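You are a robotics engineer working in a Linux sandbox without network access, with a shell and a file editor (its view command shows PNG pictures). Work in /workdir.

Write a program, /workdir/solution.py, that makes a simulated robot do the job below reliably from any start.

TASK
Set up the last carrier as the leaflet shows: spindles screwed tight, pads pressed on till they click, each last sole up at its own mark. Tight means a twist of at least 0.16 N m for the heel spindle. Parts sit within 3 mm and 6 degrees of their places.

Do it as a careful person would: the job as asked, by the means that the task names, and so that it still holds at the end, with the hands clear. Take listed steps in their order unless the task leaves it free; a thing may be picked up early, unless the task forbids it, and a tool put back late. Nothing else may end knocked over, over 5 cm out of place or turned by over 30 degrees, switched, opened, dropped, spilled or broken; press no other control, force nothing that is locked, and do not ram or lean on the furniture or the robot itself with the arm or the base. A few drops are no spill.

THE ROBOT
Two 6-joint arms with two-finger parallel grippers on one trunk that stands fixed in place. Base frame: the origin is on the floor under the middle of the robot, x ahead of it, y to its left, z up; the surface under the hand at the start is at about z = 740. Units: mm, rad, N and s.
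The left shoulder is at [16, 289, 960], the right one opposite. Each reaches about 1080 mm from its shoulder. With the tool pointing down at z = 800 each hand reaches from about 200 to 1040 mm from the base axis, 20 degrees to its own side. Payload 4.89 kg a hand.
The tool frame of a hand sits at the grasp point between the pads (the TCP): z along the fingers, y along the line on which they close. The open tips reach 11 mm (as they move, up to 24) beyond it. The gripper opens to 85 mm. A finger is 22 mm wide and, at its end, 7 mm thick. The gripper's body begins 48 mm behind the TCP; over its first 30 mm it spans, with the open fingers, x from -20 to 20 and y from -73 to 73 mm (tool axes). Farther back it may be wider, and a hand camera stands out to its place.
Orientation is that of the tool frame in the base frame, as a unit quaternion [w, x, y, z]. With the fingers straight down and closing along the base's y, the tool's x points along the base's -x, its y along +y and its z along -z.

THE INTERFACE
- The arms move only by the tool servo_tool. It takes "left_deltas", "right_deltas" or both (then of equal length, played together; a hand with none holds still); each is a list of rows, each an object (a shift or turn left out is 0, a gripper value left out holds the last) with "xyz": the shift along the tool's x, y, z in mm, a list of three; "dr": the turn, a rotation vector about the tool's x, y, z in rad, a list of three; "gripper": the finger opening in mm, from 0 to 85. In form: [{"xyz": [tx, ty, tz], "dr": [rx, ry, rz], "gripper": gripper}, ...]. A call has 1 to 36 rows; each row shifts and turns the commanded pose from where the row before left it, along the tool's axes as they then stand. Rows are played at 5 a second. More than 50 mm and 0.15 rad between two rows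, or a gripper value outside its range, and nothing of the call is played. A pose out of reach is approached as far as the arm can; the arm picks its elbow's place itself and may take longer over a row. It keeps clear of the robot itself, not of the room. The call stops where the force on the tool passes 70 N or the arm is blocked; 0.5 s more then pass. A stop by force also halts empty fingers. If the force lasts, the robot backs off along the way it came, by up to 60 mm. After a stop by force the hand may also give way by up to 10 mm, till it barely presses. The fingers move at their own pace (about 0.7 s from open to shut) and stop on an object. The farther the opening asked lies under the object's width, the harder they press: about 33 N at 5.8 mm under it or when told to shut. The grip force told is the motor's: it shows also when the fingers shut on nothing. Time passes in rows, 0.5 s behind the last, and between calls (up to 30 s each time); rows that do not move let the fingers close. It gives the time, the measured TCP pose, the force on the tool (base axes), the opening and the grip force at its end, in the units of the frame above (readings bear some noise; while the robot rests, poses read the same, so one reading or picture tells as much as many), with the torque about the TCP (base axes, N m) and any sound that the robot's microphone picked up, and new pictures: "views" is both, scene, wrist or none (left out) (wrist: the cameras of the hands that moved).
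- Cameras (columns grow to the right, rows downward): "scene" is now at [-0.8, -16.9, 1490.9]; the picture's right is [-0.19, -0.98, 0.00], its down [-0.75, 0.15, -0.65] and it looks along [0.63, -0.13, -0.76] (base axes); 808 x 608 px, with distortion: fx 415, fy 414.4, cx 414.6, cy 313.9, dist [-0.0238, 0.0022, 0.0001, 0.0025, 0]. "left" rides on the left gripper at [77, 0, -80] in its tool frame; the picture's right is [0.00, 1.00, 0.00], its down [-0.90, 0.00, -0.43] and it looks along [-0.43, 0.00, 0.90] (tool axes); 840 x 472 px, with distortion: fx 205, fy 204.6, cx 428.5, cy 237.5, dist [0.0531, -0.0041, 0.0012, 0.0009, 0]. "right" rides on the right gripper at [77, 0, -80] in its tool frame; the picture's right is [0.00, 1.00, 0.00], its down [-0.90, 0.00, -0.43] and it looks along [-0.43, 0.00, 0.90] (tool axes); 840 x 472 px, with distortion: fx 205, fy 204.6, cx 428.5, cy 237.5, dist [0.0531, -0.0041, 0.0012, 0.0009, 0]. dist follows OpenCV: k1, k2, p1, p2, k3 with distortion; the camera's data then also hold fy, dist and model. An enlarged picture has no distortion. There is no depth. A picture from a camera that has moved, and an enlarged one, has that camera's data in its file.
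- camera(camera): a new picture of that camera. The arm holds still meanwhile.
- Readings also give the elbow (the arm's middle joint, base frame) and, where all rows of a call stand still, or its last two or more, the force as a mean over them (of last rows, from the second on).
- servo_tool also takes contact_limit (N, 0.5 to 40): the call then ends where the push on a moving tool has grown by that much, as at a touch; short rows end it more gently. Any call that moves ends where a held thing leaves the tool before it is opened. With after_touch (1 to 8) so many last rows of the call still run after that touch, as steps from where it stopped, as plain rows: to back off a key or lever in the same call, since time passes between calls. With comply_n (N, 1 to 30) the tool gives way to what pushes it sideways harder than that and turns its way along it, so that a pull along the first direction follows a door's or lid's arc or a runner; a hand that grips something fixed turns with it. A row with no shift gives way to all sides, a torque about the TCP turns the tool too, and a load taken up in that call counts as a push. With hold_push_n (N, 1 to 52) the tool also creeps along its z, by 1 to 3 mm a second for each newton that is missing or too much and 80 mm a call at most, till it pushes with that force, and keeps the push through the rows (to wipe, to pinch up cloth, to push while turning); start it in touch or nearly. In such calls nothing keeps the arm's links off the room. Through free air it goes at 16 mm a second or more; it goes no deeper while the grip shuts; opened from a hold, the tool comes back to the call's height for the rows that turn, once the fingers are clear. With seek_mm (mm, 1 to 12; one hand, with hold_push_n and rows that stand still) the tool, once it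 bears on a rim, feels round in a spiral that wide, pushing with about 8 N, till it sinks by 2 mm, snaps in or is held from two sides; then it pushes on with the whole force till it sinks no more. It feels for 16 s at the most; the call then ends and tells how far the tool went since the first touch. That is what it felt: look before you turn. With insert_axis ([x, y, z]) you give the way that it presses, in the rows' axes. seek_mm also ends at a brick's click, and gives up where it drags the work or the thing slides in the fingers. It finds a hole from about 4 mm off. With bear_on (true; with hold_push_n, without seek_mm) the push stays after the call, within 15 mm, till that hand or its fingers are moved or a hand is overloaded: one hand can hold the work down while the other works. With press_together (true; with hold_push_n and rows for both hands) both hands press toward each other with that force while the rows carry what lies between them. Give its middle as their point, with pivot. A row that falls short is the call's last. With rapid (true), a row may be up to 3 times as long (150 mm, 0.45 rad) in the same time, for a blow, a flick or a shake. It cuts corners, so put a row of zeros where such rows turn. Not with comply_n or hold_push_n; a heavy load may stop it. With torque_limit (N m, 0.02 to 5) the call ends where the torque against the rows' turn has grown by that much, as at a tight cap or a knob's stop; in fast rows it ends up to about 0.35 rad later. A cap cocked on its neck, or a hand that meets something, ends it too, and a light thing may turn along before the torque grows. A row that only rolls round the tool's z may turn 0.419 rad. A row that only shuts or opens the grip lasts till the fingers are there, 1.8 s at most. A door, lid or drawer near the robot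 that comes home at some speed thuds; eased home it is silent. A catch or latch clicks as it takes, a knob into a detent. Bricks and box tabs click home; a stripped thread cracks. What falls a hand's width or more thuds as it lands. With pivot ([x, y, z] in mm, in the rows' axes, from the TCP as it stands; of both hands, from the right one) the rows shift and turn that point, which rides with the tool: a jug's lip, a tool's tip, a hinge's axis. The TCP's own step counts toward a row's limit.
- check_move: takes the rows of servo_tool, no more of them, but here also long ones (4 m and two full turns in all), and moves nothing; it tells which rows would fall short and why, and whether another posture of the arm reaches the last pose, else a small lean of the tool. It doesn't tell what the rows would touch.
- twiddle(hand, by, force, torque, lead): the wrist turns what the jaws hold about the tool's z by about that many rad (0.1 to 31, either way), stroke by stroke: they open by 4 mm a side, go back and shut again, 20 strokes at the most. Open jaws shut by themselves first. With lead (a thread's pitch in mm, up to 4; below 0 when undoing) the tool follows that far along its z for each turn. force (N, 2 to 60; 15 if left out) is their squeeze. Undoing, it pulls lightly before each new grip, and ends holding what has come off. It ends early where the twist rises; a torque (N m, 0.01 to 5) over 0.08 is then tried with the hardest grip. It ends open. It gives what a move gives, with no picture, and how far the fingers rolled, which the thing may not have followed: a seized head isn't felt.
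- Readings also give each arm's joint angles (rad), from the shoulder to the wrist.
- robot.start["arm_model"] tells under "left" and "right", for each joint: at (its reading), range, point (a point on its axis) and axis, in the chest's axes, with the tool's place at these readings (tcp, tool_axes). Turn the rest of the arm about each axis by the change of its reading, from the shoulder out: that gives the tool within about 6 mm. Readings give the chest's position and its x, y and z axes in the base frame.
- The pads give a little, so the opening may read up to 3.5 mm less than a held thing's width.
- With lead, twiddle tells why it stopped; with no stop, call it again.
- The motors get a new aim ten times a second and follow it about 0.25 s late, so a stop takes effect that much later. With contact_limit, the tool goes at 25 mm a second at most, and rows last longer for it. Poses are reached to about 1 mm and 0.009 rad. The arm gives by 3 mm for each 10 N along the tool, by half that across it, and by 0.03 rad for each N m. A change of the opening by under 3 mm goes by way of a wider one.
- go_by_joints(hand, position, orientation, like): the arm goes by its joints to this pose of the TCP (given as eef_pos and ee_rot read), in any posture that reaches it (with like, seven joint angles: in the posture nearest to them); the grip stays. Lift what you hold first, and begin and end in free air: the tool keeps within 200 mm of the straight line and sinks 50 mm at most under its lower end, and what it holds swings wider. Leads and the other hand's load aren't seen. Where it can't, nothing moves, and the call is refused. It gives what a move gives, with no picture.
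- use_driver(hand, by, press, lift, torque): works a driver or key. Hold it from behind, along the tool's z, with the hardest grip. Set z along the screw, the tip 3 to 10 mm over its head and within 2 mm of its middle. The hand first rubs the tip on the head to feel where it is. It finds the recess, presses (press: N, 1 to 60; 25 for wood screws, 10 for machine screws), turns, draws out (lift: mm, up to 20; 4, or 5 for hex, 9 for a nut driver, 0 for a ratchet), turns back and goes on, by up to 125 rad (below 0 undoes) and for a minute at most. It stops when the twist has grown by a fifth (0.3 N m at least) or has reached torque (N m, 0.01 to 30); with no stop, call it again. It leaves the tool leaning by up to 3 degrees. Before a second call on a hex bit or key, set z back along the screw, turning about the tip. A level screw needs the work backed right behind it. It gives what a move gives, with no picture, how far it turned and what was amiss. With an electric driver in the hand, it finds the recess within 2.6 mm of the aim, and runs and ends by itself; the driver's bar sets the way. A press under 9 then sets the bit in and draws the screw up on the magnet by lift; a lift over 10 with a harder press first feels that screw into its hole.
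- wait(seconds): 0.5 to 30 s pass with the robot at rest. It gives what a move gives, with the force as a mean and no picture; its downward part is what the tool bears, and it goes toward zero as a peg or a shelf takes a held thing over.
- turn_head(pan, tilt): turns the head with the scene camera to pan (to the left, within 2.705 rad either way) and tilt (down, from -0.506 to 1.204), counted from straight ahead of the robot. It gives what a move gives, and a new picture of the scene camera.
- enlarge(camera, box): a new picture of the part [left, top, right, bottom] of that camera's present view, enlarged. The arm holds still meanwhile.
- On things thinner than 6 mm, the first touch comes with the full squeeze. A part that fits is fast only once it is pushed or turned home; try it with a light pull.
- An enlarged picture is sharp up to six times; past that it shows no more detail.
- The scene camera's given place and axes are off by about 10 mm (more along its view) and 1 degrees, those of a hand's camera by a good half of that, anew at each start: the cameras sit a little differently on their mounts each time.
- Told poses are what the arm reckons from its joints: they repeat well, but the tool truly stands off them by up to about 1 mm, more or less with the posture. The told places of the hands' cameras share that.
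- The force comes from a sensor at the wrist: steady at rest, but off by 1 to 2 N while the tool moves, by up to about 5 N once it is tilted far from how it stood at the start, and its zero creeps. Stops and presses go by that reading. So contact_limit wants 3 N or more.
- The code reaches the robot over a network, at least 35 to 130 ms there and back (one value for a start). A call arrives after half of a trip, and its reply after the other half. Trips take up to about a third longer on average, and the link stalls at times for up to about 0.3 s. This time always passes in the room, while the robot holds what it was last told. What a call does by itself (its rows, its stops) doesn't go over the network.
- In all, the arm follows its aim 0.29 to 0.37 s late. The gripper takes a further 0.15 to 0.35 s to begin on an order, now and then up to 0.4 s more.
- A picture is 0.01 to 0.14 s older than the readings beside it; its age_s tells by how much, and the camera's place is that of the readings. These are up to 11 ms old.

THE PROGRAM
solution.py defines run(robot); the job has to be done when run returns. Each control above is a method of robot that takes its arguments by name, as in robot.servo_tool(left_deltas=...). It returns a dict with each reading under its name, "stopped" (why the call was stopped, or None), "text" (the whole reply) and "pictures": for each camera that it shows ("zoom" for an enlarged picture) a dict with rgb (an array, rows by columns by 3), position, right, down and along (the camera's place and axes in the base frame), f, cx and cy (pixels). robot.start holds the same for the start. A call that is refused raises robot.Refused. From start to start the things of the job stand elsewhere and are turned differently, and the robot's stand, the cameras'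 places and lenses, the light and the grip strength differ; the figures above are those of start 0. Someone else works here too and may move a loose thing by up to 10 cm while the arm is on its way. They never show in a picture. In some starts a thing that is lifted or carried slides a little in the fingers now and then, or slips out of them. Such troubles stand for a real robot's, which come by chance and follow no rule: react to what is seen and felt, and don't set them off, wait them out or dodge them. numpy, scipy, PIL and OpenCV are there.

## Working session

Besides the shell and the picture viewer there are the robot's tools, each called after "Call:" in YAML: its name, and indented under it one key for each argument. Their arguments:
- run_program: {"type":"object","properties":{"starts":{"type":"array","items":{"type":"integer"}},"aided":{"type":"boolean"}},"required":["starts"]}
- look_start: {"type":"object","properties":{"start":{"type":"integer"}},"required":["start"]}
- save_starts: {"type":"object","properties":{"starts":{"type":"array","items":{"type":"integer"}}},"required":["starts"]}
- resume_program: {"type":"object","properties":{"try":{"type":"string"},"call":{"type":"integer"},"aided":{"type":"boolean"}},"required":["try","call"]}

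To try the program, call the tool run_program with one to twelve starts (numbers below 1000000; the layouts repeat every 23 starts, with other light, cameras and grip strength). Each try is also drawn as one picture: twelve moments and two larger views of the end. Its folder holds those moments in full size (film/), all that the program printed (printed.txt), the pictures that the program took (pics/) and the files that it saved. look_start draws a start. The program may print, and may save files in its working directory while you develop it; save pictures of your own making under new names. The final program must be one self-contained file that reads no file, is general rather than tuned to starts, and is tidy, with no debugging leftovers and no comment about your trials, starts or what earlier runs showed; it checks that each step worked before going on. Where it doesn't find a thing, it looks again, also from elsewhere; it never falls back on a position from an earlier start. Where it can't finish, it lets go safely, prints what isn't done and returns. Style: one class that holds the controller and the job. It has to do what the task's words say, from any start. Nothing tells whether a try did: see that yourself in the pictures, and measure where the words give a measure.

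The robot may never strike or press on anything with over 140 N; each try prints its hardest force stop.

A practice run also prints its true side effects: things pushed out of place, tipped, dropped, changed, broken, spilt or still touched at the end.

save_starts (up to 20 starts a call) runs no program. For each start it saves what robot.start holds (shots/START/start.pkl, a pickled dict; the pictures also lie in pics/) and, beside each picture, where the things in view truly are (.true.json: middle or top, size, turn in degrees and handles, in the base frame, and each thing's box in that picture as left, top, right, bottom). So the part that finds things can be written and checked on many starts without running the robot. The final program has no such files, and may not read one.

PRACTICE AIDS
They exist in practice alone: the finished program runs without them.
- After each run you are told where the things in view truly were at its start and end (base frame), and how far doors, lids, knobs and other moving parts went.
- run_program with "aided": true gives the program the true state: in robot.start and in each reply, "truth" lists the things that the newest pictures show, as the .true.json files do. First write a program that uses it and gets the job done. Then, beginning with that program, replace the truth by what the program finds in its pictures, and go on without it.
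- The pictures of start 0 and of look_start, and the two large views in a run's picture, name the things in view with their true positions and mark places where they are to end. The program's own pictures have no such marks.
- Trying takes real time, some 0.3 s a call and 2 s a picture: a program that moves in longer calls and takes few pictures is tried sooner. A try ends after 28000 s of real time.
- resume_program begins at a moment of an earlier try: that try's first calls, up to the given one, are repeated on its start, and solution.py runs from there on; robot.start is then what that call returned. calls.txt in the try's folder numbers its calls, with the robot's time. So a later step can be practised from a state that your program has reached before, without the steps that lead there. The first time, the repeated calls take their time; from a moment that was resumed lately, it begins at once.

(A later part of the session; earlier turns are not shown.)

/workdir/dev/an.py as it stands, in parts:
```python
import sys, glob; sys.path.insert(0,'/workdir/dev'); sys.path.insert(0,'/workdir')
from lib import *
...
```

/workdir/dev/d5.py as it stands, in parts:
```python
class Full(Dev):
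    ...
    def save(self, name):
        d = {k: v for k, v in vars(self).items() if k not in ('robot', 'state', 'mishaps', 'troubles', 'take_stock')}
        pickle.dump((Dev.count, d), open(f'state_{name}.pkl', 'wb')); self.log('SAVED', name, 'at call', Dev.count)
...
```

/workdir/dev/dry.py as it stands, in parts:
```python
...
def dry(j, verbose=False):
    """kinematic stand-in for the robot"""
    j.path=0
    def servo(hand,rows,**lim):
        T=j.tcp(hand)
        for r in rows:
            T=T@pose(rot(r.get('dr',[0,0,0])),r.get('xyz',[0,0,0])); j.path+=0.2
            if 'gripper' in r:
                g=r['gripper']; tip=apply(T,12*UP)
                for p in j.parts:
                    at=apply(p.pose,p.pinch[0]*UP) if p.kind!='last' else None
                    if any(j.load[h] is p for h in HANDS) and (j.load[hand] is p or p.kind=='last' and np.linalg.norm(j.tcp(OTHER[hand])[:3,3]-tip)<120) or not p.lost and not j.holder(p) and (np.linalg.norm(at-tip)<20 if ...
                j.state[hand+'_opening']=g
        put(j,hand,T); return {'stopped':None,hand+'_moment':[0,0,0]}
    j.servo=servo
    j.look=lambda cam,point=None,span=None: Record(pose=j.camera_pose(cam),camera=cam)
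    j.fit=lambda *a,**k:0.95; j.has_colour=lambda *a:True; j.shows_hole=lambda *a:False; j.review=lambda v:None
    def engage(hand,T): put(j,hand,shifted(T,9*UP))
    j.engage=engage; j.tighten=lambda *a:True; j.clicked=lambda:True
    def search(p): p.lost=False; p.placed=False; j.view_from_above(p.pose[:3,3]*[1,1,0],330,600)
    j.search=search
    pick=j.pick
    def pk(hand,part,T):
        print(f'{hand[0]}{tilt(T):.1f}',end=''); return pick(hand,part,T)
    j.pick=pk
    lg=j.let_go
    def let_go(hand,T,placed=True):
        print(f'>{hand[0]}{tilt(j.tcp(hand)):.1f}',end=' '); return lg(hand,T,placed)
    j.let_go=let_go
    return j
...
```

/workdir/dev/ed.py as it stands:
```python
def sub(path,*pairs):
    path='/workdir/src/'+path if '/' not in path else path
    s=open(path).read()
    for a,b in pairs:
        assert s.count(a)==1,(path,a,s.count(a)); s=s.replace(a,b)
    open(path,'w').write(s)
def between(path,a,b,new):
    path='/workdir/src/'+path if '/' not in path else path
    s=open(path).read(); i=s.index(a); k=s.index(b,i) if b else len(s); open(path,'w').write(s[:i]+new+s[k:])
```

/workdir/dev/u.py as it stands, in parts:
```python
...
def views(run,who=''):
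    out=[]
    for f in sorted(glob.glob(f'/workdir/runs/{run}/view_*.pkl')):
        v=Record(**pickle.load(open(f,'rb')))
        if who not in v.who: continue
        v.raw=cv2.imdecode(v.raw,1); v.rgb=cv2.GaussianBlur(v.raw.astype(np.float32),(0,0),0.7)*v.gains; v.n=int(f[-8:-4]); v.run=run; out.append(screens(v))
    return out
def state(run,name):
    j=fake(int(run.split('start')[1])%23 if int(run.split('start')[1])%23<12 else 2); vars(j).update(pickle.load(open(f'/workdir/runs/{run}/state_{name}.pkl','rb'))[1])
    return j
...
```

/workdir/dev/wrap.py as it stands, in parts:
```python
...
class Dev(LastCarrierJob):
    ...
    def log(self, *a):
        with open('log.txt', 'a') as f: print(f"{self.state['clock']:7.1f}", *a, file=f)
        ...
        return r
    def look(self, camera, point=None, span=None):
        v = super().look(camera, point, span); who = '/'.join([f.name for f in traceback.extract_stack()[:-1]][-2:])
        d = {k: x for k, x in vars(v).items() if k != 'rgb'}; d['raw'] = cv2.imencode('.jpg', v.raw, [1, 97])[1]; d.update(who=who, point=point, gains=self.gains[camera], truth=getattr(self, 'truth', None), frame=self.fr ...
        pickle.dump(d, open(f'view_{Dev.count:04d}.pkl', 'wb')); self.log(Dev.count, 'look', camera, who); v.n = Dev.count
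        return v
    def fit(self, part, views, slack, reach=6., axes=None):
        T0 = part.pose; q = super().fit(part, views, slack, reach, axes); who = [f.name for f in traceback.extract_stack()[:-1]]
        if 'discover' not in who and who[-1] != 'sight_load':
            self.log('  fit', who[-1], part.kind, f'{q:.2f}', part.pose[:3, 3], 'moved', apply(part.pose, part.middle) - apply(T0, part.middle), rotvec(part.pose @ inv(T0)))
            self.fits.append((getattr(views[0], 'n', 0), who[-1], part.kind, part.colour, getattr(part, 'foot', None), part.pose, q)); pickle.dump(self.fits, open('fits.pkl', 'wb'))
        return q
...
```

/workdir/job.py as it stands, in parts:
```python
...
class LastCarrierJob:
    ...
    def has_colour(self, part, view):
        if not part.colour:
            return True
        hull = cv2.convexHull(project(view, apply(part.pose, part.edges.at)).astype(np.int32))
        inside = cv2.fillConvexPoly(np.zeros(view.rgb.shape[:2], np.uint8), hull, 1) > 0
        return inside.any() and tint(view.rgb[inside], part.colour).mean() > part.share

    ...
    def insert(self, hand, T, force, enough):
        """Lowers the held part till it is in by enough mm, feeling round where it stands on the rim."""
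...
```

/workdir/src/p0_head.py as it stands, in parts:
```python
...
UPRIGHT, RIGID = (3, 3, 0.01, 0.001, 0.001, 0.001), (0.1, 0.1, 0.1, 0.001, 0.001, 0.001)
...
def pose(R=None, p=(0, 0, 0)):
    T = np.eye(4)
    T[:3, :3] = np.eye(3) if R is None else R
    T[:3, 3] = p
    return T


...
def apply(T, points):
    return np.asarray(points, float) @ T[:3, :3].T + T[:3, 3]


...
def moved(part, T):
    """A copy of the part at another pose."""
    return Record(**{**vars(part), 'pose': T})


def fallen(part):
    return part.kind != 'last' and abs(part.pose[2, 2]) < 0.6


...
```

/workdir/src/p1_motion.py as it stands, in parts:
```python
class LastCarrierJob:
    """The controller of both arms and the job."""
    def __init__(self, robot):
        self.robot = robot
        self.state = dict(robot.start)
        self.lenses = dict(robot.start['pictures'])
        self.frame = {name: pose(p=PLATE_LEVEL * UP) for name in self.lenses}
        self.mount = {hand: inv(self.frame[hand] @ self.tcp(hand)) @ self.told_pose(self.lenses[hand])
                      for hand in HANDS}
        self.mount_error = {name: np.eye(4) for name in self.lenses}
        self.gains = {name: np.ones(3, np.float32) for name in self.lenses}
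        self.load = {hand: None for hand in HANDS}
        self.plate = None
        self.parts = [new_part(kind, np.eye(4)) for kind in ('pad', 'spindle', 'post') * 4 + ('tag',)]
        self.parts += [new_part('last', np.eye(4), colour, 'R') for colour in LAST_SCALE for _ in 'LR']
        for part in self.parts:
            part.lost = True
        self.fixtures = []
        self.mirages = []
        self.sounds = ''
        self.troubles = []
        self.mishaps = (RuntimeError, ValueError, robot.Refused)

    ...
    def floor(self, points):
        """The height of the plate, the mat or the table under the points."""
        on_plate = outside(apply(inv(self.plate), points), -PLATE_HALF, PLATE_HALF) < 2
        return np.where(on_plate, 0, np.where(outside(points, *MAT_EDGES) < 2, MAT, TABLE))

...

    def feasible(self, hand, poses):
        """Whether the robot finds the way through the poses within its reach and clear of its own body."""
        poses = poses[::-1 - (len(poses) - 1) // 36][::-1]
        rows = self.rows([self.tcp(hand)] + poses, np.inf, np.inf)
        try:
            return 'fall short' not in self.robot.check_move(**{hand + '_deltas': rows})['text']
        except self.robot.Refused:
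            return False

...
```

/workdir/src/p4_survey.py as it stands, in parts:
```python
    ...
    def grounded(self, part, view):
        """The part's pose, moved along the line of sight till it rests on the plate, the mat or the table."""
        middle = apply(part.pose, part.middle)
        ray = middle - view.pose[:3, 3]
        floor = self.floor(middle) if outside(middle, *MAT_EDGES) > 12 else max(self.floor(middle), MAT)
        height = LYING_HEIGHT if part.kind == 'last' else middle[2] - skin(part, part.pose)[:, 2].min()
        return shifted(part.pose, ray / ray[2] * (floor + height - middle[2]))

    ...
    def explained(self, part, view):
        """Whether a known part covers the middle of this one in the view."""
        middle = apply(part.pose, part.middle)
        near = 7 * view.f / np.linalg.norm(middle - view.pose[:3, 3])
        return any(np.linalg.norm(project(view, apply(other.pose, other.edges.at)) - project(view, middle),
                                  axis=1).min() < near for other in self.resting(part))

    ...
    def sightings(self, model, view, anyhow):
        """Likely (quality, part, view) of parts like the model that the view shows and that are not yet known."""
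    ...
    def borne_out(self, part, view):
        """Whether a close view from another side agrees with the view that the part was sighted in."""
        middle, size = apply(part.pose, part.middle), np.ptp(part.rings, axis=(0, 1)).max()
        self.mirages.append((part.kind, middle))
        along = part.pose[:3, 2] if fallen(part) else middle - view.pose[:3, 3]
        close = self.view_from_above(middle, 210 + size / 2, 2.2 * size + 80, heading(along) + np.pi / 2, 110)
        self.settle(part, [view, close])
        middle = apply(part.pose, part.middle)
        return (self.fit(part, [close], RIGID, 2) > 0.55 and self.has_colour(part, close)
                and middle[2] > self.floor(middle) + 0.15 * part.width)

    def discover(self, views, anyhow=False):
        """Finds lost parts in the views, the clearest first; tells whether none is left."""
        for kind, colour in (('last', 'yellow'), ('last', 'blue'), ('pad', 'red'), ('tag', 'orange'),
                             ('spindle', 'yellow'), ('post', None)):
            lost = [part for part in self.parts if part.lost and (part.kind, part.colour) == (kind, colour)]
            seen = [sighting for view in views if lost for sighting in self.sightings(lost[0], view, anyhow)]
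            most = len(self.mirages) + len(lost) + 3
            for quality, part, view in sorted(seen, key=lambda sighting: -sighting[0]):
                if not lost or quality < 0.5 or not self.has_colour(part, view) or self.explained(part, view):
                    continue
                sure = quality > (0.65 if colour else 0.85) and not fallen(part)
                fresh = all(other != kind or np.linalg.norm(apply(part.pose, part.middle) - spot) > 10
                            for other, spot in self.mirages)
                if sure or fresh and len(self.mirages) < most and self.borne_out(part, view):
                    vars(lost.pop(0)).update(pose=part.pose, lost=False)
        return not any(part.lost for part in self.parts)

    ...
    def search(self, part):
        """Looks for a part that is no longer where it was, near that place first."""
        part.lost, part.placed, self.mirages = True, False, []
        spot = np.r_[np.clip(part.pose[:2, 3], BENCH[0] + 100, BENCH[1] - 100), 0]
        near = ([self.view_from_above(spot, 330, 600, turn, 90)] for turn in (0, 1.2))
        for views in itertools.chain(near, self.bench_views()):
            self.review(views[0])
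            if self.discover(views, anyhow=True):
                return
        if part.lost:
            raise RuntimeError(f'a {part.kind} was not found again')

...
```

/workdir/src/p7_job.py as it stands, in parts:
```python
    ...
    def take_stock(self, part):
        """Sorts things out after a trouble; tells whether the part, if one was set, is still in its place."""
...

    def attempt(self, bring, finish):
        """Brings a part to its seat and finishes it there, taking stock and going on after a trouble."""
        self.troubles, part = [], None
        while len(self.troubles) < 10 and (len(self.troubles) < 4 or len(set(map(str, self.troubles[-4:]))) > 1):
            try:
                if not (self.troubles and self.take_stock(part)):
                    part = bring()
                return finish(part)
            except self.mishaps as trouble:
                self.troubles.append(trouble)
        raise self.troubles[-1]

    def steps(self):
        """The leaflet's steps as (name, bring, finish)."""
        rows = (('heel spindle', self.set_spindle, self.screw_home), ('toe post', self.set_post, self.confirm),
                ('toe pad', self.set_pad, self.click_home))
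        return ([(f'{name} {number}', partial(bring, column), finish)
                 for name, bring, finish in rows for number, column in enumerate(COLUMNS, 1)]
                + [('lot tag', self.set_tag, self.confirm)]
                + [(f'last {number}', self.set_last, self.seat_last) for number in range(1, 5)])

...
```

```bash
cd /workdir && cat > /tmp/e2.py <<'EOF'
import sys; sys.path.insert(0,'/workdir/dev')
from ed import *
sub('p4_survey.py',
("""                fresh = all(other != kind or np.linalg.norm(apply(part.pose, part.middle) - spot) > 10
                            for other, spot in self.mirages)
                if sure or fresh and len(self.mirages) < most and self.borne_out(part, view):
""","""                visits = sum(np.linalg.norm(apply(part.pose, part.middle) - spot) < 10 for spot in self.visited)
                if sure or visits < 2 and len(self.visited) < most and self.borne_out(part, view):
"""),
("most = len(self.mirages) +", "most = len(self.visited) +"),
("self.mirages.append((part.kind, middle))","self.visited.append(middle)"),
("part.placed, self.mirages =","part.placed, self.visited ="))
sub('p1_motion.py',("self.mirages = []","self.visited = []"))
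between('p7_job.py',"    def attempt","    def steps",'''    def attempt(self, bring, finish):
        """Brings a part to its seat and finishes it there, taking stock and going on after a trouble."""
        self.troubles, part = [], None
        while True:
            try:
                if not (self.troubles and self.take_stock(part)):
                    part = bring()
                return finish(part)
            except self.mishaps as trouble:
                self.troubles.append(str(trouble))
                if len(self.troubles) == 10 or self.troubles[-5:].count(str(trouble)) == 5:
                    raise

''')
EOF
python3 /tmp/e2.py && ./build.sh dev/d5.py && cat > dev/f3.py <<'EOF'
from u import *
import time
NAMES={'post':'toe post','spindle':'heel spindle','pad':'toe pad','tag':'lot tag','last':'last'}
for run in sys.argv[1:]:
    j=state(run,'0'); vs=[v for v in views(run) if 'above' in v.who and v.n<45][:4]; t=time.time()
    import json
    known=[(p.kind,apply(p.pose,p.middle)) for p in j.parts]
    for p in j.parts: p.lost=True
    out=[]
    for kind,colour in (('last','yellow'),('last','blue'),('pad','red'),('tag','orange'),('spindle','yellow'),('post',None)):
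        lost=[p for p in j.parts if (p.kind,p.colour)==(kind,colour)]
        seen=[s for v in vs for s in j.sightings(lost[0],v,False)]; o=[]
        for q,p,v in sorted(seen,key=lambda s:-s[0]):
            if q<0.5 or not j.has_colour(p,v) or j.explained(p,v): continue
            m=apply(p.pose,p.middle); true=kind not in('post','spindle') or abs(m[1]+182)<8 and abs(m[0])>250
            o.append(f'{q:.2f}'+('' if true else f'!{m[0]:.0f},{m[1]:.0f}'))
            if true and lost: vars(lost.pop(0)).update(pose=p.pose,lost=False)
        out.append(kind+' '+' '.join(o))
    print(run,' | '.join(out),f'{time.time()-t:.0f}s',flush=True)
EOF
cd dev && (python3 f3.py 019_start0 019_start1 019_start2 019_start3 & python3 f3.py 019_start5 019_start7 019_start9 019_start10; wait)
```

```text
1996 solution.py
019_start5 last 0.99 0.87 | last 1.00 0.94 | pad 0.99 0.98 0.97 0.93 | tag 0.96 | spindle 0.91 0.87 0.86 0.77 0.54!-64,-91 0.53!-74,-93 | post 0.93 0.93 0.90 0.69!72,-88 0.63!-159,-94 0.57!-11,-100 0.54!-69,-95 0.54!-336,-171 0.53!120,-256 0.52!-181,-97 0.51!141,-108 0.51!179,-88 32s
019_start0 last 1.00 0.89 | last 1.00 0.84 | pad 0.97 0.96 0.95 0.93 | tag 0.66 | spindle 0.84 0.81 0.80 0.70 0.51!-68,-97 | post 0.90 0.88 0.72!372,-190 0.60!75,-87 0.56!-97,-96 0.54!54,-105 0.53!-31,-106 0.52!139,-105 0.50!181,-88 35s
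019_start7 last 1.00 0.93 | last 0.97 0.92 | pad 0.98 0.97 0.97 0.95 | tag 0.98 | spindle 0.83 0.80 0.78 0.51!-445,-173 | post 0.95 0.89 0.87 0.65!-431,-172 0.57!180,-95 0.56!-29,-104 0.56!75,-87 0.52!-80,-87 0.51!141,-104 0.51!-73,-111 34s
019_start1 last 0.99 0.87 | last 1.00 0.87 | pad 0.99 0.99 0.99 0.97 | tag 0.65 | spindle 0.87 0.86 0.85 0.73 0.53!-162,-91 0.52!-64,-92 | post 0.96 0.88 0.87 0.62!195,-270 0.56!-55,-88 0.55!-333,-171 0.54!144,-240 0.53!96,-95 0.52!-31,-106 34s
019_start9 last 1.00 0.86 | last 1.00 0.88 | pad 0.98 0.97 0.93 0.90 | tag 0.94 | spindle 0.89 0.87 0.86 0.81 0.52!-64,-92 | post 0.94 0.90 0.88 0.62!142,-105 0.61!-160,-94 0.57!-282,-169 0.57!156,-278 0.57!585,34 0.54!93,-235 0.52!-55,-88 0.52!96,-96 0.50!-335,-172 32s
019_start2 last 1.00 0.89 | last 1.00 0.89 | pad 0.99 0.98 0.97 0.93 | tag 1.00 | spindle 0.86 0.85 0.85 0.84 0.56!-64,-91 0.53!-69,-86 0.52!-163,-91 | post 0.88 0.88 0.86 0.76!134,-96 0.75!-88,-226 0.57!-55,-88 0.53!141,-107 0.52!129,-236 0.52!-29,-105 0.51!-161,-87 0.51!201,-97 32s
019_start10 last 0.99 0.87 | last 0.98 0.94 | pad 1.00 0.98 0.96 0.95 | tag 0.94 | spindle 0.85 0.80 0.78 0.61 0.55!-64,-92 | post 0.92 0.89 0.88 0.84!135,-96 0.70!72,-87 0.66!-338,-170 0.57!133,-279 0.55!142,-105 0.53!110,-239 0.52!56,-105 0.51!180,-87 34s
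019_start3 last 1.00 0.88 | last 0.97 0.83 | pad 1.00 0.97 0.96 0.95 | tag 0.95 | spindle 0.86 0.86 0.82 0.69 0.53!-63,-92 0.52!-91,-97 | post 0.89 0.89 0.75 0.65!72,-87 0.58!-6,-100 0.57!96,-96 0.56!-331,-170 0.55!55,-105 0.51!-30,-106 34s
```

```bash
cd /workdir && cat > /tmp/e3.py <<'EOF'
import sys; sys.path.insert(0,'/workdir/dev')
from ed import *
sub('p4_survey.py',
("""                sure = quality > (0.65 if colour else 0.85) and not fallen(part)
                visits = sum(np.linalg.norm(apply(part.pose, part.middle) - spot) < 10 for spot in self.visited)
""","""                middle = apply(part.pose, part.middle)
                sure = quality > (0.7 if colour else 0.85) and not fallen(part) and self.floor(middle) < 0
                visits = sum(np.linalg.norm(middle - spot) < 10 for spot in self.visited)
"""))
sub('/workdir/dev/dry.py',("    j.servo=servo\n","    j.servo=servo; j.feasible=lambda *a:True; j.force=lambda h:np.zeros(3)\n"))
sub('/workdir/dev/wrap.py',("    def look(self, camera, point=None, span=None):","""    def feasible(self, hand, poses):
        ok = super().feasible(hand, poses); Dev.count += 1
        if not ok: self.log(Dev.count, 'INFEASIBLE', hand, len(poses), poses[-1][:3, 3])
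        return ok
    def borne_out(self, part, view):
        m = apply(part.pose, part.middle); ok = super().borne_out(part, view); self.log(Dev.count, 'BORNE', part.kind, ok, m, apply(part.pose, part.middle), part.pose[:3, 2], f'{LastCarrierJob.fit(self, moved(part, part.pose), [self.last_view], RIGID, 2):.2f}'); return ok
    def look(self, camera, point=None, span=None):"""),
("v.n = Dev.count\n","v.n = Dev.count; self.last_view = v\n"))
sub('/workdir/dev/d5.py',("'mishaps', 'troubles', 'take_stock')","'mishaps', 'troubles', 'take_stock', 'last_view')"))
EOF
python3 /tmp/e3.py && ./build.sh dev/d5.py && grep -c . runs/020_start2/calls.txt; cat runs/020_start2/calls.txt | cut -c1-150; cd dev && (python3 dry.py 2 & python3 dry.py 3; wait)
```

```text
2003 solution.py
3
1 0.1 s check_move
2 0.2 s check_move
3 0.3 s check_move
stand 2: l0.0>l0.0 l0.0>l0.0 l0.0>l0.0 l0.0>l0.0 l0.0>l0.0 l0.0>l0.0 l0.0>l0.0 l0.0>l0.0 l0.1>l0.1 l0.0>l0.0 l0.0>l0.0 l0.0>l0.0 l0.0>l0.0 r0.4>l0.1 r0.4>l0.1 l0.2>r0.1 l0.4>l0.4 r0.4>l0.1 | rows 705s cpu 122s
stand 3: l0.0>l0.0 l0.0>l0.0 l0.1>l0.1 l0.2>l0.2 l0.5>l0.5 r0.1>r0.1 r0.0>r0.0 r0.0>r0.0 r0.5>r0.5 r0.1>r0.1 r0.0>r0.0 r0.4>r0.4 r0.0>r0.0 r0.4>l0.1 r0.4>l0.1 l0.7>l0.7 r0.2>l0.1 l0.5>l0.5 r0.4>l0.1 | rows 745s cpu 130s
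```

Call:
run_program:
  starts: [1,2,3,4,5,6,8,9,10,11]
  aided: true

```text
start 1: the program ran to its end; ended at 1724 s after 818 calls; force stops 0; side effects: none; picture: runs/021_start1/film.png
truly, at the start (base frame, mm): carrier plate middle [797.0, -33.0, 763.0], turned -135.0 degrees; toe post middle [484.0, -88.0, 799.0], turned -135.0 degrees; left-foot yellow last middle [998.0, 162.0, 779.0], turned -53.0 degrees; toe post middle [441.0, -130.0, 799.0], turned -135.0 degrees; right-foot yellow last middle [509.0, -326.0, 779.0], turned -37.0 degrees; toe post middle [399.0, -173.0, 799.0], turned -135.0 degrees; left-foot blue last middle [1090.0, 254.0, 779.0], turned -53.0 degrees; toe post middle [356.0, -215.0, 799.0], turned -135.0 degrees; right-foot blue last middle [602.0, -234.0, 779.0], turned -37.0 degrees; lot tag middle [668.0, 96.0, 774.0], turned -135.0 degrees; heel spindle middle [979.0, 407.0, 800.0], turned -135.0 degrees; toe pad middle [810.0, 242.0, 757.0], turned 56.0 degrees; heel spindle middle [936.0, 365.0, 800.0], turned -135.0 degrees; toe pad middle [737.0, 106.0, 757.0], turned -18.0 degrees; heel spindle middle [894.0, 322.0, 800.0], turned -135.0 degrees; toe pad middle [633.0, 51.0, 757.0], turned 104.0 degrees
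truly, at the end (base frame, mm): carrier plate middle [798.0, -33.0, 763.0], turned -135.0 degrees; toe post middle [890.0, -52.0, 791.0], turned -15.0 degrees; left-foot yellow last middle [920.0, 66.0, 840.0], turned -45.0 degrees; toe post middle [816.0, -125.0, 791.0], turned -149.0 degrees; right-foot yellow last middle [845.0, -8.0, 840.0], turned -45.0 degrees; toe post middle [742.0, -198.0, 791.0], turned -150.0 degrees; left-foot blue last middle [775.0, -82.0, 840.0], turned -45.0 degrees; right-foot blue last middle [700.0, -156.0, 840.0], turned -45.0 degrees; lot tag middle [728.0, 37.0, 788.0], turned -135.0 degrees; heel spindle middle [650.0, -106.0, 792.0], turned -174.0 degrees; toe pad middle [963.0, 21.0, 832.0], turned 11.0 degrees; heel spindle middle [798.0, 41.0, 792.0], turned -123.0 degrees; toe pad middle [816.0, -125.0, 832.0], turned -33.0 degrees; heel spindle middle [724.0, -33.0, 792.0], turned -160.0 degrees; toe pad middle [890.0, -52.0, 832.0], turned 90.0 degrees; heel spindle middle [871.0, 114.0, 792.0], turned -37.0 degrees
[step 1 call 120: the thread does not catch]
The carrier is set up.
clock 1724 wall 2959

start 2: the program ran to its end; ended at 1512 s after 764 calls; force stops 0; side effects: none; picture: runs/021_start2/film.png
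truly, at the start (base frame, mm): carrier plate middle [690.0, -68.0, 763.0], turned -135.0 degrees; toe post middle [378.0, -123.0, 799.0], turned -135.0 degrees; left-foot yellow last middle [892.0, 127.0, 779.0], turned -53.0 degrees; toe post middle [335.0, -166.0, 799.0], turned -135.0 degrees; right-foot yellow last middle [403.0, -362.0, 779.0], turned -37.0 degrees; toe post middle [293.0, -208.0, 799.0], turned -135.0 degrees; left-foot blue last middle [984.0, 218.0, 779.0], turned -53.0 degrees; toe post middle [250.0, -250.0, 799.0], turned -135.0 degrees; right-foot blue last middle [496.0, -269.0, 779.0], turned -37.0 degrees; lot tag middle [561.0, 61.0, 774.0], turned -135.0 degrees; heel spindle middle [873.0, 372.0, 800.0], turned -135.0 degrees; toe pad middle [660.0, 206.0, 757.0], turned 66.0 degrees; heel spindle middle [830.0, 329.0, 800.0], turned -135.0 degrees; toe pad middle [681.0, 148.0, 757.0], turned 176.0 degrees; heel spindle middle [788.0, 287.0, 800.0], turned -135.0 degrees; toe pad middle [536.0, 4.0, 757.0], turned 124.0 degrees
truly, at the end (base frame, mm): carrier plate middle [689.0, -68.0, 763.0], turned -135.0 degrees; toe post middle [634.0, -234.0, 791.0], turned -120.0 degrees; left-foot yellow last middle [810.0, 32.0, 840.0], turned -44.0 degrees; toe post middle [707.0, -160.0, 791.0], turned -116.0 degrees; right-foot yellow last middle [736.0, -43.0, 840.0], turned -45.0 degrees; toe post middle [780.0, -87.0, 791.0], turned -104.0 degrees; left-foot blue last middle [665.0, -118.0, 840.0], turned -45.0 degrees; toe post middle [854.0, -13.0, 791.0], turned -91.0 degrees; right-foot blue last middle [591.0, -193.0, 840.0], turned -45.0 degrees; lot tag middle [619.0, 1.0, 788.0], turned -134.0 degrees; heel spindle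 middle [615.0, -68.0, 792.0], turned 20.0 degrees; toe pad middle [780.0, -87.0, 832.0], turned 51.0 degrees; heel spindle middle [688.0, 6.0, 792.0], turned -112.0 degrees; toe pad middle [854.0, -13.0, 832.0], turned 161.0 degrees; heel spindle middle [542.0, -142.0, 792.0], turned 142.0 degrees; toe pad middle [707.0, -160.0, 832.0], turned 124.0 degrees
The carrier is set up.
clock 1512 wall 2699

start 3: the program ran to its end; ended at 1658 s after 851 calls; force stops 0; side effects: carrier post3 on the floor; picture: runs/021_start3/film.png
truly, at the start (base frame, mm): carrier plate middle [832.0, -68.0, 763.0], turned -135.0 degrees; toe post middle [519.0, -123.0, 799.0], turned -135.0 degrees; left-foot yellow last middle [1033.0, 127.0, 779.0], turned -53.0 degrees; toe post middle [477.0, -166.0, 799.0], turned -135.0 degrees; right-foot yellow last middle [545.0, -362.0, 779.0], turned -37.0 degrees; toe post middle [434.0, -208.0, 799.0], turned -135.0 degrees; left-foot blue last middle [1125.0, 218.0, 779.0], turned -53.0 degrees; toe post middle [392.0, -250.0, 799.0], turned -135.0 degrees; right-foot blue last middle [637.0, -269.0, 779.0], turned -37.0 degrees; lot tag middle [703.0, 61.0, 774.0], turned -135.0 degrees; heel spindle middle [1014.0, 372.0, 800.0], turned -135.0 degrees; toe pad middle [868.0, 189.0, 757.0], turned -20.0 degrees; heel spindle middle [972.0, 329.0, 800.0], turned -135.0 degrees; toe pad middle [728.0, 114.0, 757.0], turned -30.0 degrees; heel spindle middle [929.0, 287.0, 800.0], turned -135.0 degrees; toe pad middle [663.0, 22.0, 757.0], turned 76.0 degrees
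truly, at the end (base frame, mm): carrier plate middle [831.0, -68.0, 763.0], turned -135.0 degrees; toe post middle [937.0, -222.0, 750.0], turned 135.0 degrees; left-foot yellow last middle [1033.0, 127.0, 779.0], turned -53.0 degrees; toe post middle [997.0, -14.0, 791.0], turned 0.0 degrees; right-foot yellow last middle [544.0, -362.0, 779.0], turned -37.0 degrees; toe post middle [923.0, -88.0, 791.0], turned -41.0 degrees; left-foot blue last middle [1125.0, 219.0, 779.0], turned -53.0 degrees; toe post middle [345.0, -178.0, 10.0], turned -135.0 degrees; right-foot blue last middle [637.0, -269.0, 779.0], turned -37.0 degrees; lot tag middle [703.0, 61.0, 774.0], turned -135.0 degrees; heel spindle middle [684.0, -141.0, 792.0], turned 144.0 degrees; toe pad middle [868.0, 189.0, 757.0], turned -20.0 degrees; heel spindle middle [757.0, -68.0, 792.0], turned -52.0 degrees; toe pad middle [728.0, 114.0, 757.0], turned -30.0 degrees; heel spindle middle [831.0, 6.0, 792.0], turned -102.0 degrees; toe pad middle [663.0, 22.0, 757.0], turned 76.0 degrees
[step 5 call 342: the post cannot be set in as it is held]
[step 5 call 349: the post cannot be set in as it is held]
[step 5 call 430: the post cannot be set in as it is held]
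[step 5 call 434: the right arm was stopped: stopped in row 13 (right hand): the held thing left the tool; the commanded pose is]
[step 7 call 578: no post can be brought there]
[step 7 call 679: no post can be brought there]
[step 7 call 780: no post can be brought there]
[step 7 call 833: no post can be brought there]
[step 7 call 838: no post can be brought there]
Stopped because no post can be brought there. Not done: toe post 3, toe post 4, toe pad 1, toe pad 2, toe pad 3, toe pad 4, lot tag, last 1, last 2, last 3, last 4.
clock 1658 wall 2995

start 4: the program ran to its end; ended at 2423 s after 1293 calls; force stops 0; side effects: none; picture: runs/021_start4/film.png
truly, at the start (base frame, mm): carrier plate middle [765.0, -68.0, 763.0], turned -135.0 degrees; toe post middle [452.0, -124.0, 799.0], turned -135.0 degrees; left-foot yellow last middle [966.0, 127.0, 779.0], turned -53.0 degrees; toe post middle [410.0, -167.0, 799.0], turned -135.0 degrees; right-foot yellow last middle [479.0, -362.0, 779.0], turned -37.0 degrees; toe post middle [368.0, -209.0, 799.0], turned -135.0 degrees; left-foot blue last middle [1057.0, 219.0, 779.0], turned -53.0 degrees; toe post middle [325.0, -252.0, 799.0], turned -135.0 degrees; right-foot blue last middle [571.0, -270.0, 779.0], turned -37.0 degrees; lot tag middle [636.0, 60.0, 774.0], turned -135.0 degrees; heel spindle middle [946.0, 372.0, 800.0], turned -135.0 degrees; toe pad middle [728.0, 201.0, 757.0], turned -70.0 degrees; heel spindle middle [904.0, 330.0, 800.0], turned -135.0 degrees; toe pad middle [683.0, 104.0, 757.0], turned 172.0 degrees; heel spindle middle [861.0, 287.0, 800.0], turned -135.0 degrees; toe pad middle [647.0, 21.0, 757.0], turned -10.0 degrees
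truly, at the end (base frame, mm): carrier plate middle [764.0, -68.0, 763.0], turned -135.0 degrees; toe post middle [857.0, -86.0, 791.0], turned -135.0 degrees; left-foot yellow last middle [885.0, 32.0, 840.0], turned -45.0 degrees; toe post middle [784.0, -160.0, 791.0], turned -150.0 degrees; right-foot yellow last middle [811.0, -43.0, 840.0], turned -45.0 degrees; toe post middle [930.0, -13.0, 791.0], turned 120.0 degrees; left-foot blue last middle [741.0, -118.0, 840.0], turned -45.0 degrees; toe post middle [710.0, -234.0, 791.0], turned -135.0 degrees; right-foot blue last middle [667.0, -193.0, 840.0], turned -45.0 degrees; lot tag middle [694.0, 0.0, 788.0], turned -135.0 degrees; heel spindle middle [764.0, 6.0, 792.0], turned -56.0 degrees; toe pad middle [710.0, -234.0, 832.0], turned -101.0 degrees; heel spindle middle [690.0, -68.0, 792.0], turned 16.0 degrees; toe pad middle [930.0, -13.0, 832.0], turned 157.0 degrees; heel spindle middle [837.0, 79.0, 792.0], turned -153.0 degrees; toe pad middle [857.0, -86.0, 832.0], turned -25.0 degrees
[step 3 call 213: the left arm was stopped: stopped in row 7 (left hand): the held thing left the tool; the commanded pose is no]
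[step 13 call 550: the tag is not seen on its seat]
[step 13 call 564: the tag is not seen on its seat]
[step 15 call 736: the last does not go on its spindle]
[step 15 call 824: the last does not go on its spindle]
The carrier is set up.
clock 2423 wall 3856

start 5: the program ran to its end; ended at 2108 s after 1084 calls; force stops 0; side effects: none; picture: runs/021_start5/film.png
truly, at the start (base frame, mm): carrier plate middle [797.0, -104.0, 763.0], turned -135.0 degrees; toe post middle [484.0, -158.0, 799.0], turned -135.0 degrees; left-foot yellow last middle [998.0, 91.0, 779.0], turned -53.0 degrees; toe post middle [441.0, -201.0, 799.0], turned -135.0 degrees; right-foot yellow last middle [509.0, -397.0, 779.0], turned -37.0 degrees; toe post middle [399.0, -243.0, 799.0], turned -135.0 degrees; left-foot blue last middle [1090.0, 183.0, 779.0], turned -53.0 degrees; toe post middle [356.0, -286.0, 799.0], turned -135.0 degrees; right-foot blue last middle [602.0, -305.0, 779.0], turned -37.0 degrees; lot tag middle [668.0, 25.0, 774.0], turned -135.0 degrees; heel spindle middle [979.0, 336.0, 800.0], turned -135.0 degrees; toe pad middle [809.0, 134.0, 757.0], turned -81.0 degrees; heel spindle middle [936.0, 294.0, 800.0], turned -135.0 degrees; toe pad middle [737.0, 96.0, 757.0], turned -97.0 degrees; heel spindle middle [894.0, 252.0, 800.0], turned -135.0 degrees; toe pad middle [557.0, -48.0, 757.0], turned -128.0 degrees
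truly, at the end (base frame, mm): carrier plate middle [796.0, -104.0, 763.0], turned -135.0 degrees; toe post middle [961.0, -48.0, 791.0], turned -144.0 degrees; left-foot yellow last middle [917.0, -4.0, 840.0], turned -45.0 degrees; toe post middle [888.0, -123.0, 791.0], turned -134.0 degrees; right-foot yellow last middle [842.0, -79.0, 840.0], turned -46.0 degrees; toe post middle [815.0, -196.0, 791.0], turned -132.0 degrees; left-foot blue last middle [772.0, -154.0, 840.0], turned -45.0 degrees; toe post middle [742.0, -269.0, 791.0], turned -135.0 degrees; right-foot blue last middle [696.0, -230.0, 840.0], turned -47.0 degrees; lot tag middle [725.0, -34.0, 788.0], turned -135.0 degrees; heel spindle middle [648.0, -177.0, 792.0], turned -158.0 degrees; toe pad middle [961.0, -48.0, 832.0], turned -97.0 degrees; heel spindle middle [869.0, 44.0, 792.0], turned 6.0 degrees; toe pad middle [888.0, -123.0, 832.0], turned -112.0 degrees; heel spindle middle [722.0, -103.0, 792.0], turned -163.0 degrees; toe pad middle [815.0, -196.0, 832.0], turned -141.0 degrees
[step 16 call 708: the last does not go on its spindle]
[step 16 call 796: the last does not go on its spindle]
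[step 17 call 998: the last does not sit right on its spindle]
[step 17 call 1045: the last does not sit right on its spindle]
The carrier is set up.
clock 2108 wall 3595

start 6: the program ran to its end; ended at 1724 s after 848 calls; force stops 0; side effects: none; picture: runs/021_start6/film.png
truly, at the start (base frame, mm): carrier plate middle [761.0, -68.0, 763.0], turned -135.0 degrees; toe post middle [448.0, -123.0, 799.0], turned -135.0 degrees; left-foot yellow last middle [963.0, 127.0, 779.0], turned -53.0 degrees; toe post middle [406.0, -166.0, 799.0], turned -135.0 degrees; right-foot yellow last middle [474.0, -362.0, 779.0], turned -37.0 degrees; toe post middle [363.0, -208.0, 799.0], turned -135.0 degrees; left-foot blue last middle [1054.0, 218.0, 779.0], turned -53.0 degrees; toe post middle [321.0, -250.0, 799.0], turned -135.0 degrees; right-foot blue last middle [566.0, -269.0, 779.0], turned -37.0 degrees; lot tag middle [632.0, 61.0, 774.0], turned -135.0 degrees; heel spindle middle [943.0, 372.0, 800.0], turned -135.0 degrees; toe pad middle [726.0, 193.0, 757.0], turned -138.0 degrees; heel spindle middle [901.0, 329.0, 800.0], turned -135.0 degrees; toe pad middle [694.0, 155.0, 757.0], turned 127.0 degrees; heel spindle middle [858.0, 287.0, 800.0], turned -135.0 degrees; toe pad middle [525.0, -11.0, 757.0], turned 170.0 degrees
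truly, at the end (base frame, mm): carrier plate middle [761.0, -68.0, 763.0], turned -135.0 degrees; toe post middle [852.0, -87.0, 791.0], turned -150.0 degrees; left-foot yellow last middle [882.0, 32.0, 840.0], turned -45.0 degrees; toe post middle [779.0, -160.0, 791.0], turned -149.0 degrees; right-foot yellow last middle [809.0, -41.0, 840.0], turned -43.0 degrees; toe post middle [926.0, -13.0, 791.0], turned 120.0 degrees; left-foot blue last middle [737.0, -117.0, 840.0], turned -45.0 degrees; toe post middle [706.0, -233.0, 791.0], turned -135.0 degrees; right-foot blue last middle [663.0, -192.0, 840.0], turned -45.0 degrees; lot tag middle [692.0, 3.0, 793.0], turned -134.0 degrees; heel spindle middle [613.0, -141.0, 792.0], turned -158.0 degrees; toe pad middle [706.0, -233.0, 832.0], turned -168.0 degrees; heel spindle middle [760.0, 6.0, 792.0], turned -54.0 degrees; toe pad middle [926.0, -13.0, 832.0], turned 112.0 degrees; heel spindle middle [687.0, -68.0, 792.0], turned -142.0 degrees; toe pad middle [852.0, -87.0, 832.0], turned 155.0 degrees
[step 13 call 542: the tag is not seen on its seat]
[step 13 call 556: the tag is not seen on its seat]
[step 13 call 570: the tag is not seen on its seat]
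The carrier is set up.
clock 1724 wall 2924

start 8: the program ran to its end; ended at 1439 s after 729 calls; force stops 0; side effects: none; picture: runs/021_start8/film.png
truly, at the start (base frame, mm): carrier plate middle [690.0, -68.0, 763.0], turned -135.0 degrees; toe post middle [378.0, -123.0, 799.0], turned -135.0 degrees; left-foot yellow last middle [892.0, 127.0, 779.0], turned -53.0 degrees; toe post middle [335.0, -166.0, 799.0], turned -135.0 degrees; right-foot yellow last middle [403.0, -362.0, 779.0], turned -37.0 degrees; toe post middle [293.0, -208.0, 799.0], turned -135.0 degrees; left-foot blue last middle [984.0, 218.0, 779.0], turned -53.0 degrees; toe post middle [250.0, -250.0, 799.0], turned -135.0 degrees; right-foot blue last middle [496.0, -269.0, 779.0], turned -37.0 degrees; lot tag middle [561.0, 61.0, 774.0], turned -135.0 degrees; heel spindle middle [873.0, 372.0, 800.0], turned -135.0 degrees; toe pad middle [732.0, 182.0, 757.0], turned -141.0 degrees; heel spindle middle [830.0, 329.0, 800.0], turned -135.0 degrees; toe pad middle [612.0, 149.0, 757.0], turned 113.0 degrees; heel spindle middle [788.0, 287.0, 800.0], turned -135.0 degrees; toe pad middle [513.0, -23.0, 757.0], turned -173.0 degrees
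truly, at the end (base frame, mm): carrier plate middle [690.0, -68.0, 763.0], turned -135.0 degrees; toe post middle [783.0, -87.0, 791.0], turned -117.0 degrees; left-foot yellow last middle [813.0, 32.0, 840.0], turned -45.0 degrees; toe post middle [710.0, -161.0, 791.0], turned -120.0 degrees; right-foot yellow last middle [737.0, -43.0, 840.0], turned -45.0 degrees; toe post middle [636.0, -234.0, 791.0], turned -119.0 degrees; left-foot blue last middle [667.0, -117.0, 840.0], turned -45.0 degrees; toe post middle [857.0, -14.0, 791.0], turned 136.0 degrees; right-foot blue last middle [592.0, -193.0, 840.0], turned -45.0 degrees; lot tag middle [620.0, 1.0, 788.0], turned -135.0 degrees; heel spindle middle [764.0, 79.0, 792.0], turned -60.0 degrees; toe pad middle [636.0, -234.0, 832.0], turned -174.0 degrees; heel spindle middle [616.0, -68.0, 792.0], turned 179.0 degrees; toe pad middle [710.0, -161.0, 832.0], turned 98.0 degrees; heel spindle middle [690.0, 6.0, 792.0], turned -55.0 degrees; toe pad middle [783.0, -87.0, 832.0], turned -173.0 degrees
The carrier is set up.
clock 1439 wall 2552

start 9: the program ran to its end; ended at 1548 s after 760 calls; force stops 0; side effects: none; picture: runs/021_start9/film.png
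truly, at the start (base frame, mm): carrier plate middle [726.0, -104.0, 763.0], turned -135.0 degrees; toe post middle [413.0, -158.0, 799.0], turned -135.0 degrees; left-foot yellow last middle [927.0, 91.0, 779.0], turned -53.0 degrees; toe post middle [370.0, -201.0, 799.0], turned -135.0 degrees; right-foot yellow last middle [439.0, -397.0, 779.0], turned -37.0 degrees; toe post middle [328.0, -243.0, 799.0], turned -135.0 degrees; left-foot blue last middle [1019.0, 183.0, 779.0], turned -53.0 degrees; toe post middle [286.0, -286.0, 799.0], turned -135.0 degrees; right-foot blue last middle [531.0, -305.0, 779.0], turned -37.0 degrees; lot tag middle [597.0, 25.0, 774.0], turned -135.0 degrees; heel spindle middle [908.0, 336.0, 800.0], turned -135.0 degrees; toe pad middle [724.0, 153.0, 757.0], turned -135.0 degrees; heel spindle middle [866.0, 294.0, 800.0], turned -135.0 degrees; toe pad middle [581.0, 70.0, 754.0], turned 107.0 degrees; heel spindle middle [823.0, 252.0, 800.0], turned -135.0 degrees; toe pad middle [561.0, -68.0, 757.0], turned 106.0 degrees
truly, at the end (base frame, mm): carrier plate middle [726.0, -103.0, 763.0], turned -135.0 degrees; toe post middle [891.0, -47.0, 791.0], turned -134.0 degrees; left-foot yellow last middle [847.0, -3.0, 840.0], turned -45.0 degrees; toe post middle [818.0, -121.0, 791.0], turned -135.0 degrees; right-foot yellow last middle [774.0, -77.0, 840.0], turned -45.0 degrees; toe post middle [744.0, -195.0, 791.0], turned -136.0 degrees; left-foot blue last middle [702.0, -152.0, 840.0], turned -45.0 degrees; toe post middle [672.0, -269.0, 791.0], turned -106.0 degrees; right-foot blue last middle [628.0, -227.0, 840.0], turned -45.0 degrees; lot tag middle [656.0, -34.0, 788.0], turned -135.0 degrees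; heel spindle middle [579.0, -176.0, 792.0], turned -69.0 degrees; toe pad middle [818.0, -121.0, 832.0], turned -151.0 degrees; heel spindle middle [652.0, -102.0, 792.0], turned -115.0 degrees; toe pad middle [744.0, -195.0, 832.0], turned 65.0 degrees; heel spindle middle [725.0, -29.0, 792.0], turned -54.0 degrees; toe pad middle [891.0, -47.0, 832.0], turned 121.0 degrees
The carrier is set up.
clock 1548 wall 2673

start 10: the program ran to its end; ended at 2392 s after 1205 calls; force stops 0; side effects: none; picture: runs/021_start10/film.png
truly, at the start (base frame, mm): carrier plate middle [832.0, -68.0, 763.0], turned -135.0 degrees; toe post middle [519.0, -123.0, 799.0], turned -135.0 degrees; left-foot yellow last middle [1033.0, 127.0, 779.0], turned -53.0 degrees; toe post middle [477.0, -166.0, 799.0], turned -135.0 degrees; right-foot yellow last middle [545.0, -362.0, 779.0], turned -37.0 degrees; toe post middle [434.0, -208.0, 799.0], turned -135.0 degrees; left-foot blue last middle [1125.0, 218.0, 779.0], turned -53.0 degrees; toe post middle [392.0, -250.0, 799.0], turned -135.0 degrees; right-foot blue last middle [637.0, -269.0, 779.0], turned -37.0 degrees; lot tag middle [703.0, 61.0, 774.0], turned -135.0 degrees; heel spindle middle [1014.0, 372.0, 800.0], turned -135.0 degrees; toe pad middle [776.0, 153.0, 757.0], turned -143.0 degrees; heel spindle middle [972.0, 329.0, 800.0], turned -135.0 degrees; toe pad middle [781.0, 84.0, 757.0], turned 168.0 degrees; heel spindle middle [929.0, 287.0, 800.0], turned -135.0 degrees; toe pad middle [614.0, -36.0, 757.0], turned -51.0 degrees
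truly, at the end (base frame, mm): carrier plate middle [831.0, -68.0, 763.0], turned -135.0 degrees; toe post middle [924.0, -87.0, 791.0], turned -150.0 degrees; left-foot yellow last middle [949.0, 28.0, 840.0], turned -48.0 degrees; toe post middle [997.0, -13.0, 791.0], turned -29.0 degrees; right-foot yellow last middle [879.0, -43.0, 840.0], turned -45.0 degrees; toe post middle [851.0, -161.0, 791.0], turned -134.0 degrees; left-foot blue last middle [1125.0, 219.0, 779.0], turned -53.0 degrees; toe post middle [777.0, -234.0, 791.0], turned -135.0 degrees; right-foot blue last middle [733.0, -192.0, 840.0], turned -45.0 degrees; lot tag middle [762.0, 2.0, 788.0], turned -135.0 degrees; heel spindle middle [684.0, -142.0, 792.0], turned -177.0 degrees; toe pad middle [997.0, -13.0, 832.0], turned -142.0 degrees; heel spindle middle [757.0, -68.0, 792.0], turned -55.0 degrees; toe pad middle [924.0, -87.0, 832.0], turned -162.0 degrees; heel spindle middle [831.0, 6.0, 792.0], turned -56.0 degrees; toe pad middle [851.0, -161.0, 832.0], turned -66.0 degrees
[step 16 call 650: the last cannot be set in as it is held]
[step 16 call 658: the last cannot be set in as it is held]
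[step 16 call 750: the last does not sit right on its spindle]
[step 16 call 840: a last was not found again]
[step 16 call 928: a last was not found again]
[step 16 call 1016: a last was not found again]
[step 16 call 1104: a last was not found again]
[step 16 call 1192: a last was not found again]
Stopped because a last was not found again. Not done: last 3, last 4.
clock 2392 wall 3681

start 11: the program ran to its end; ended at 2369 s after 1232 calls; force stops 0; side effects: none; picture: runs/021_start11/film.png
truly, at the start (base frame, mm): carrier plate middle [726.0, -104.0, 763.0], turned -135.0 degrees; toe post middle [413.0, -158.0, 799.0], turned -135.0 degrees; left-foot yellow last middle [927.0, 91.0, 779.0], turned -53.0 degrees; toe post middle [370.0, -201.0, 799.0], turned -135.0 degrees; right-foot yellow last middle [439.0, -397.0, 779.0], turned -37.0 degrees; toe post middle [328.0, -243.0, 799.0], turned -135.0 degrees; left-foot blue last middle [1019.0, 183.0, 779.0], turned -53.0 degrees; toe post middle [286.0, -286.0, 799.0], turned -135.0 degrees; right-foot blue last middle [531.0, -305.0, 779.0], turned -37.0 degrees; lot tag middle [597.0, 25.0, 774.0], turned -135.0 degrees; heel spindle middle [908.0, 336.0, 800.0], turned -135.0 degrees; toe pad middle [764.0, 148.0, 757.0], turned -2.0 degrees; heel spindle middle [866.0, 294.0, 800.0], turned -135.0 degrees; toe pad middle [711.0, 120.0, 757.0], turned -168.0 degrees; heel spindle middle [823.0, 252.0, 800.0], turned -135.0 degrees; toe pad middle [540.0, -11.0, 757.0], turned -40.0 degrees
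truly, at the end (base frame, mm): carrier plate middle [725.0, -104.0, 763.0], turned -135.0 degrees; toe post middle [891.0, -48.0, 791.0], turned -135.0 degrees; left-foot yellow last middle [846.0, -4.0, 840.0], turned -45.0 degrees; toe post middle [818.0, -122.0, 791.0], turned -135.0 degrees; right-foot yellow last middle [772.0, -78.0, 840.0], turned -45.0 degrees; toe post middle [744.0, -196.0, 791.0], turned -137.0 degrees; left-foot blue last middle [704.0, -152.0, 840.0], turned -43.0 degrees; toe post middle [671.0, -270.0, 791.0], turned -106.0 degrees; right-foot blue last middle [627.0, -228.0, 840.0], turned -45.0 degrees; lot tag middle [655.0, -34.0, 788.0], turned -135.0 degrees; heel spindle middle [578.0, -177.0, 792.0], turned 23.0 degrees; toe pad middle [744.0, -196.0, 832.0], turned -34.0 degrees; heel spindle middle [724.0, -30.0, 792.0], turned 88.0 degrees; toe pad middle [818.0, -122.0, 832.0], turned 176.0 degrees; heel spindle middle [651.0, -103.0, 792.0], turned -161.0 degrees; toe pad middle [891.0, -48.0, 832.0], turned -55.0 degrees
[step 17 call 771: the last does not sit right on its spindle]
[step 17 call 869: a last was not found again]
[step 17 call 953: a last was not found again]
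[step 17 call 1041: a last was not found again]
[step 17 call 1132: a last was not found again]
[step 17 call 1223: a last was not found again]
Stopped because a last was not found again. Not done: last 4.
clock 2369 wall 3732
```

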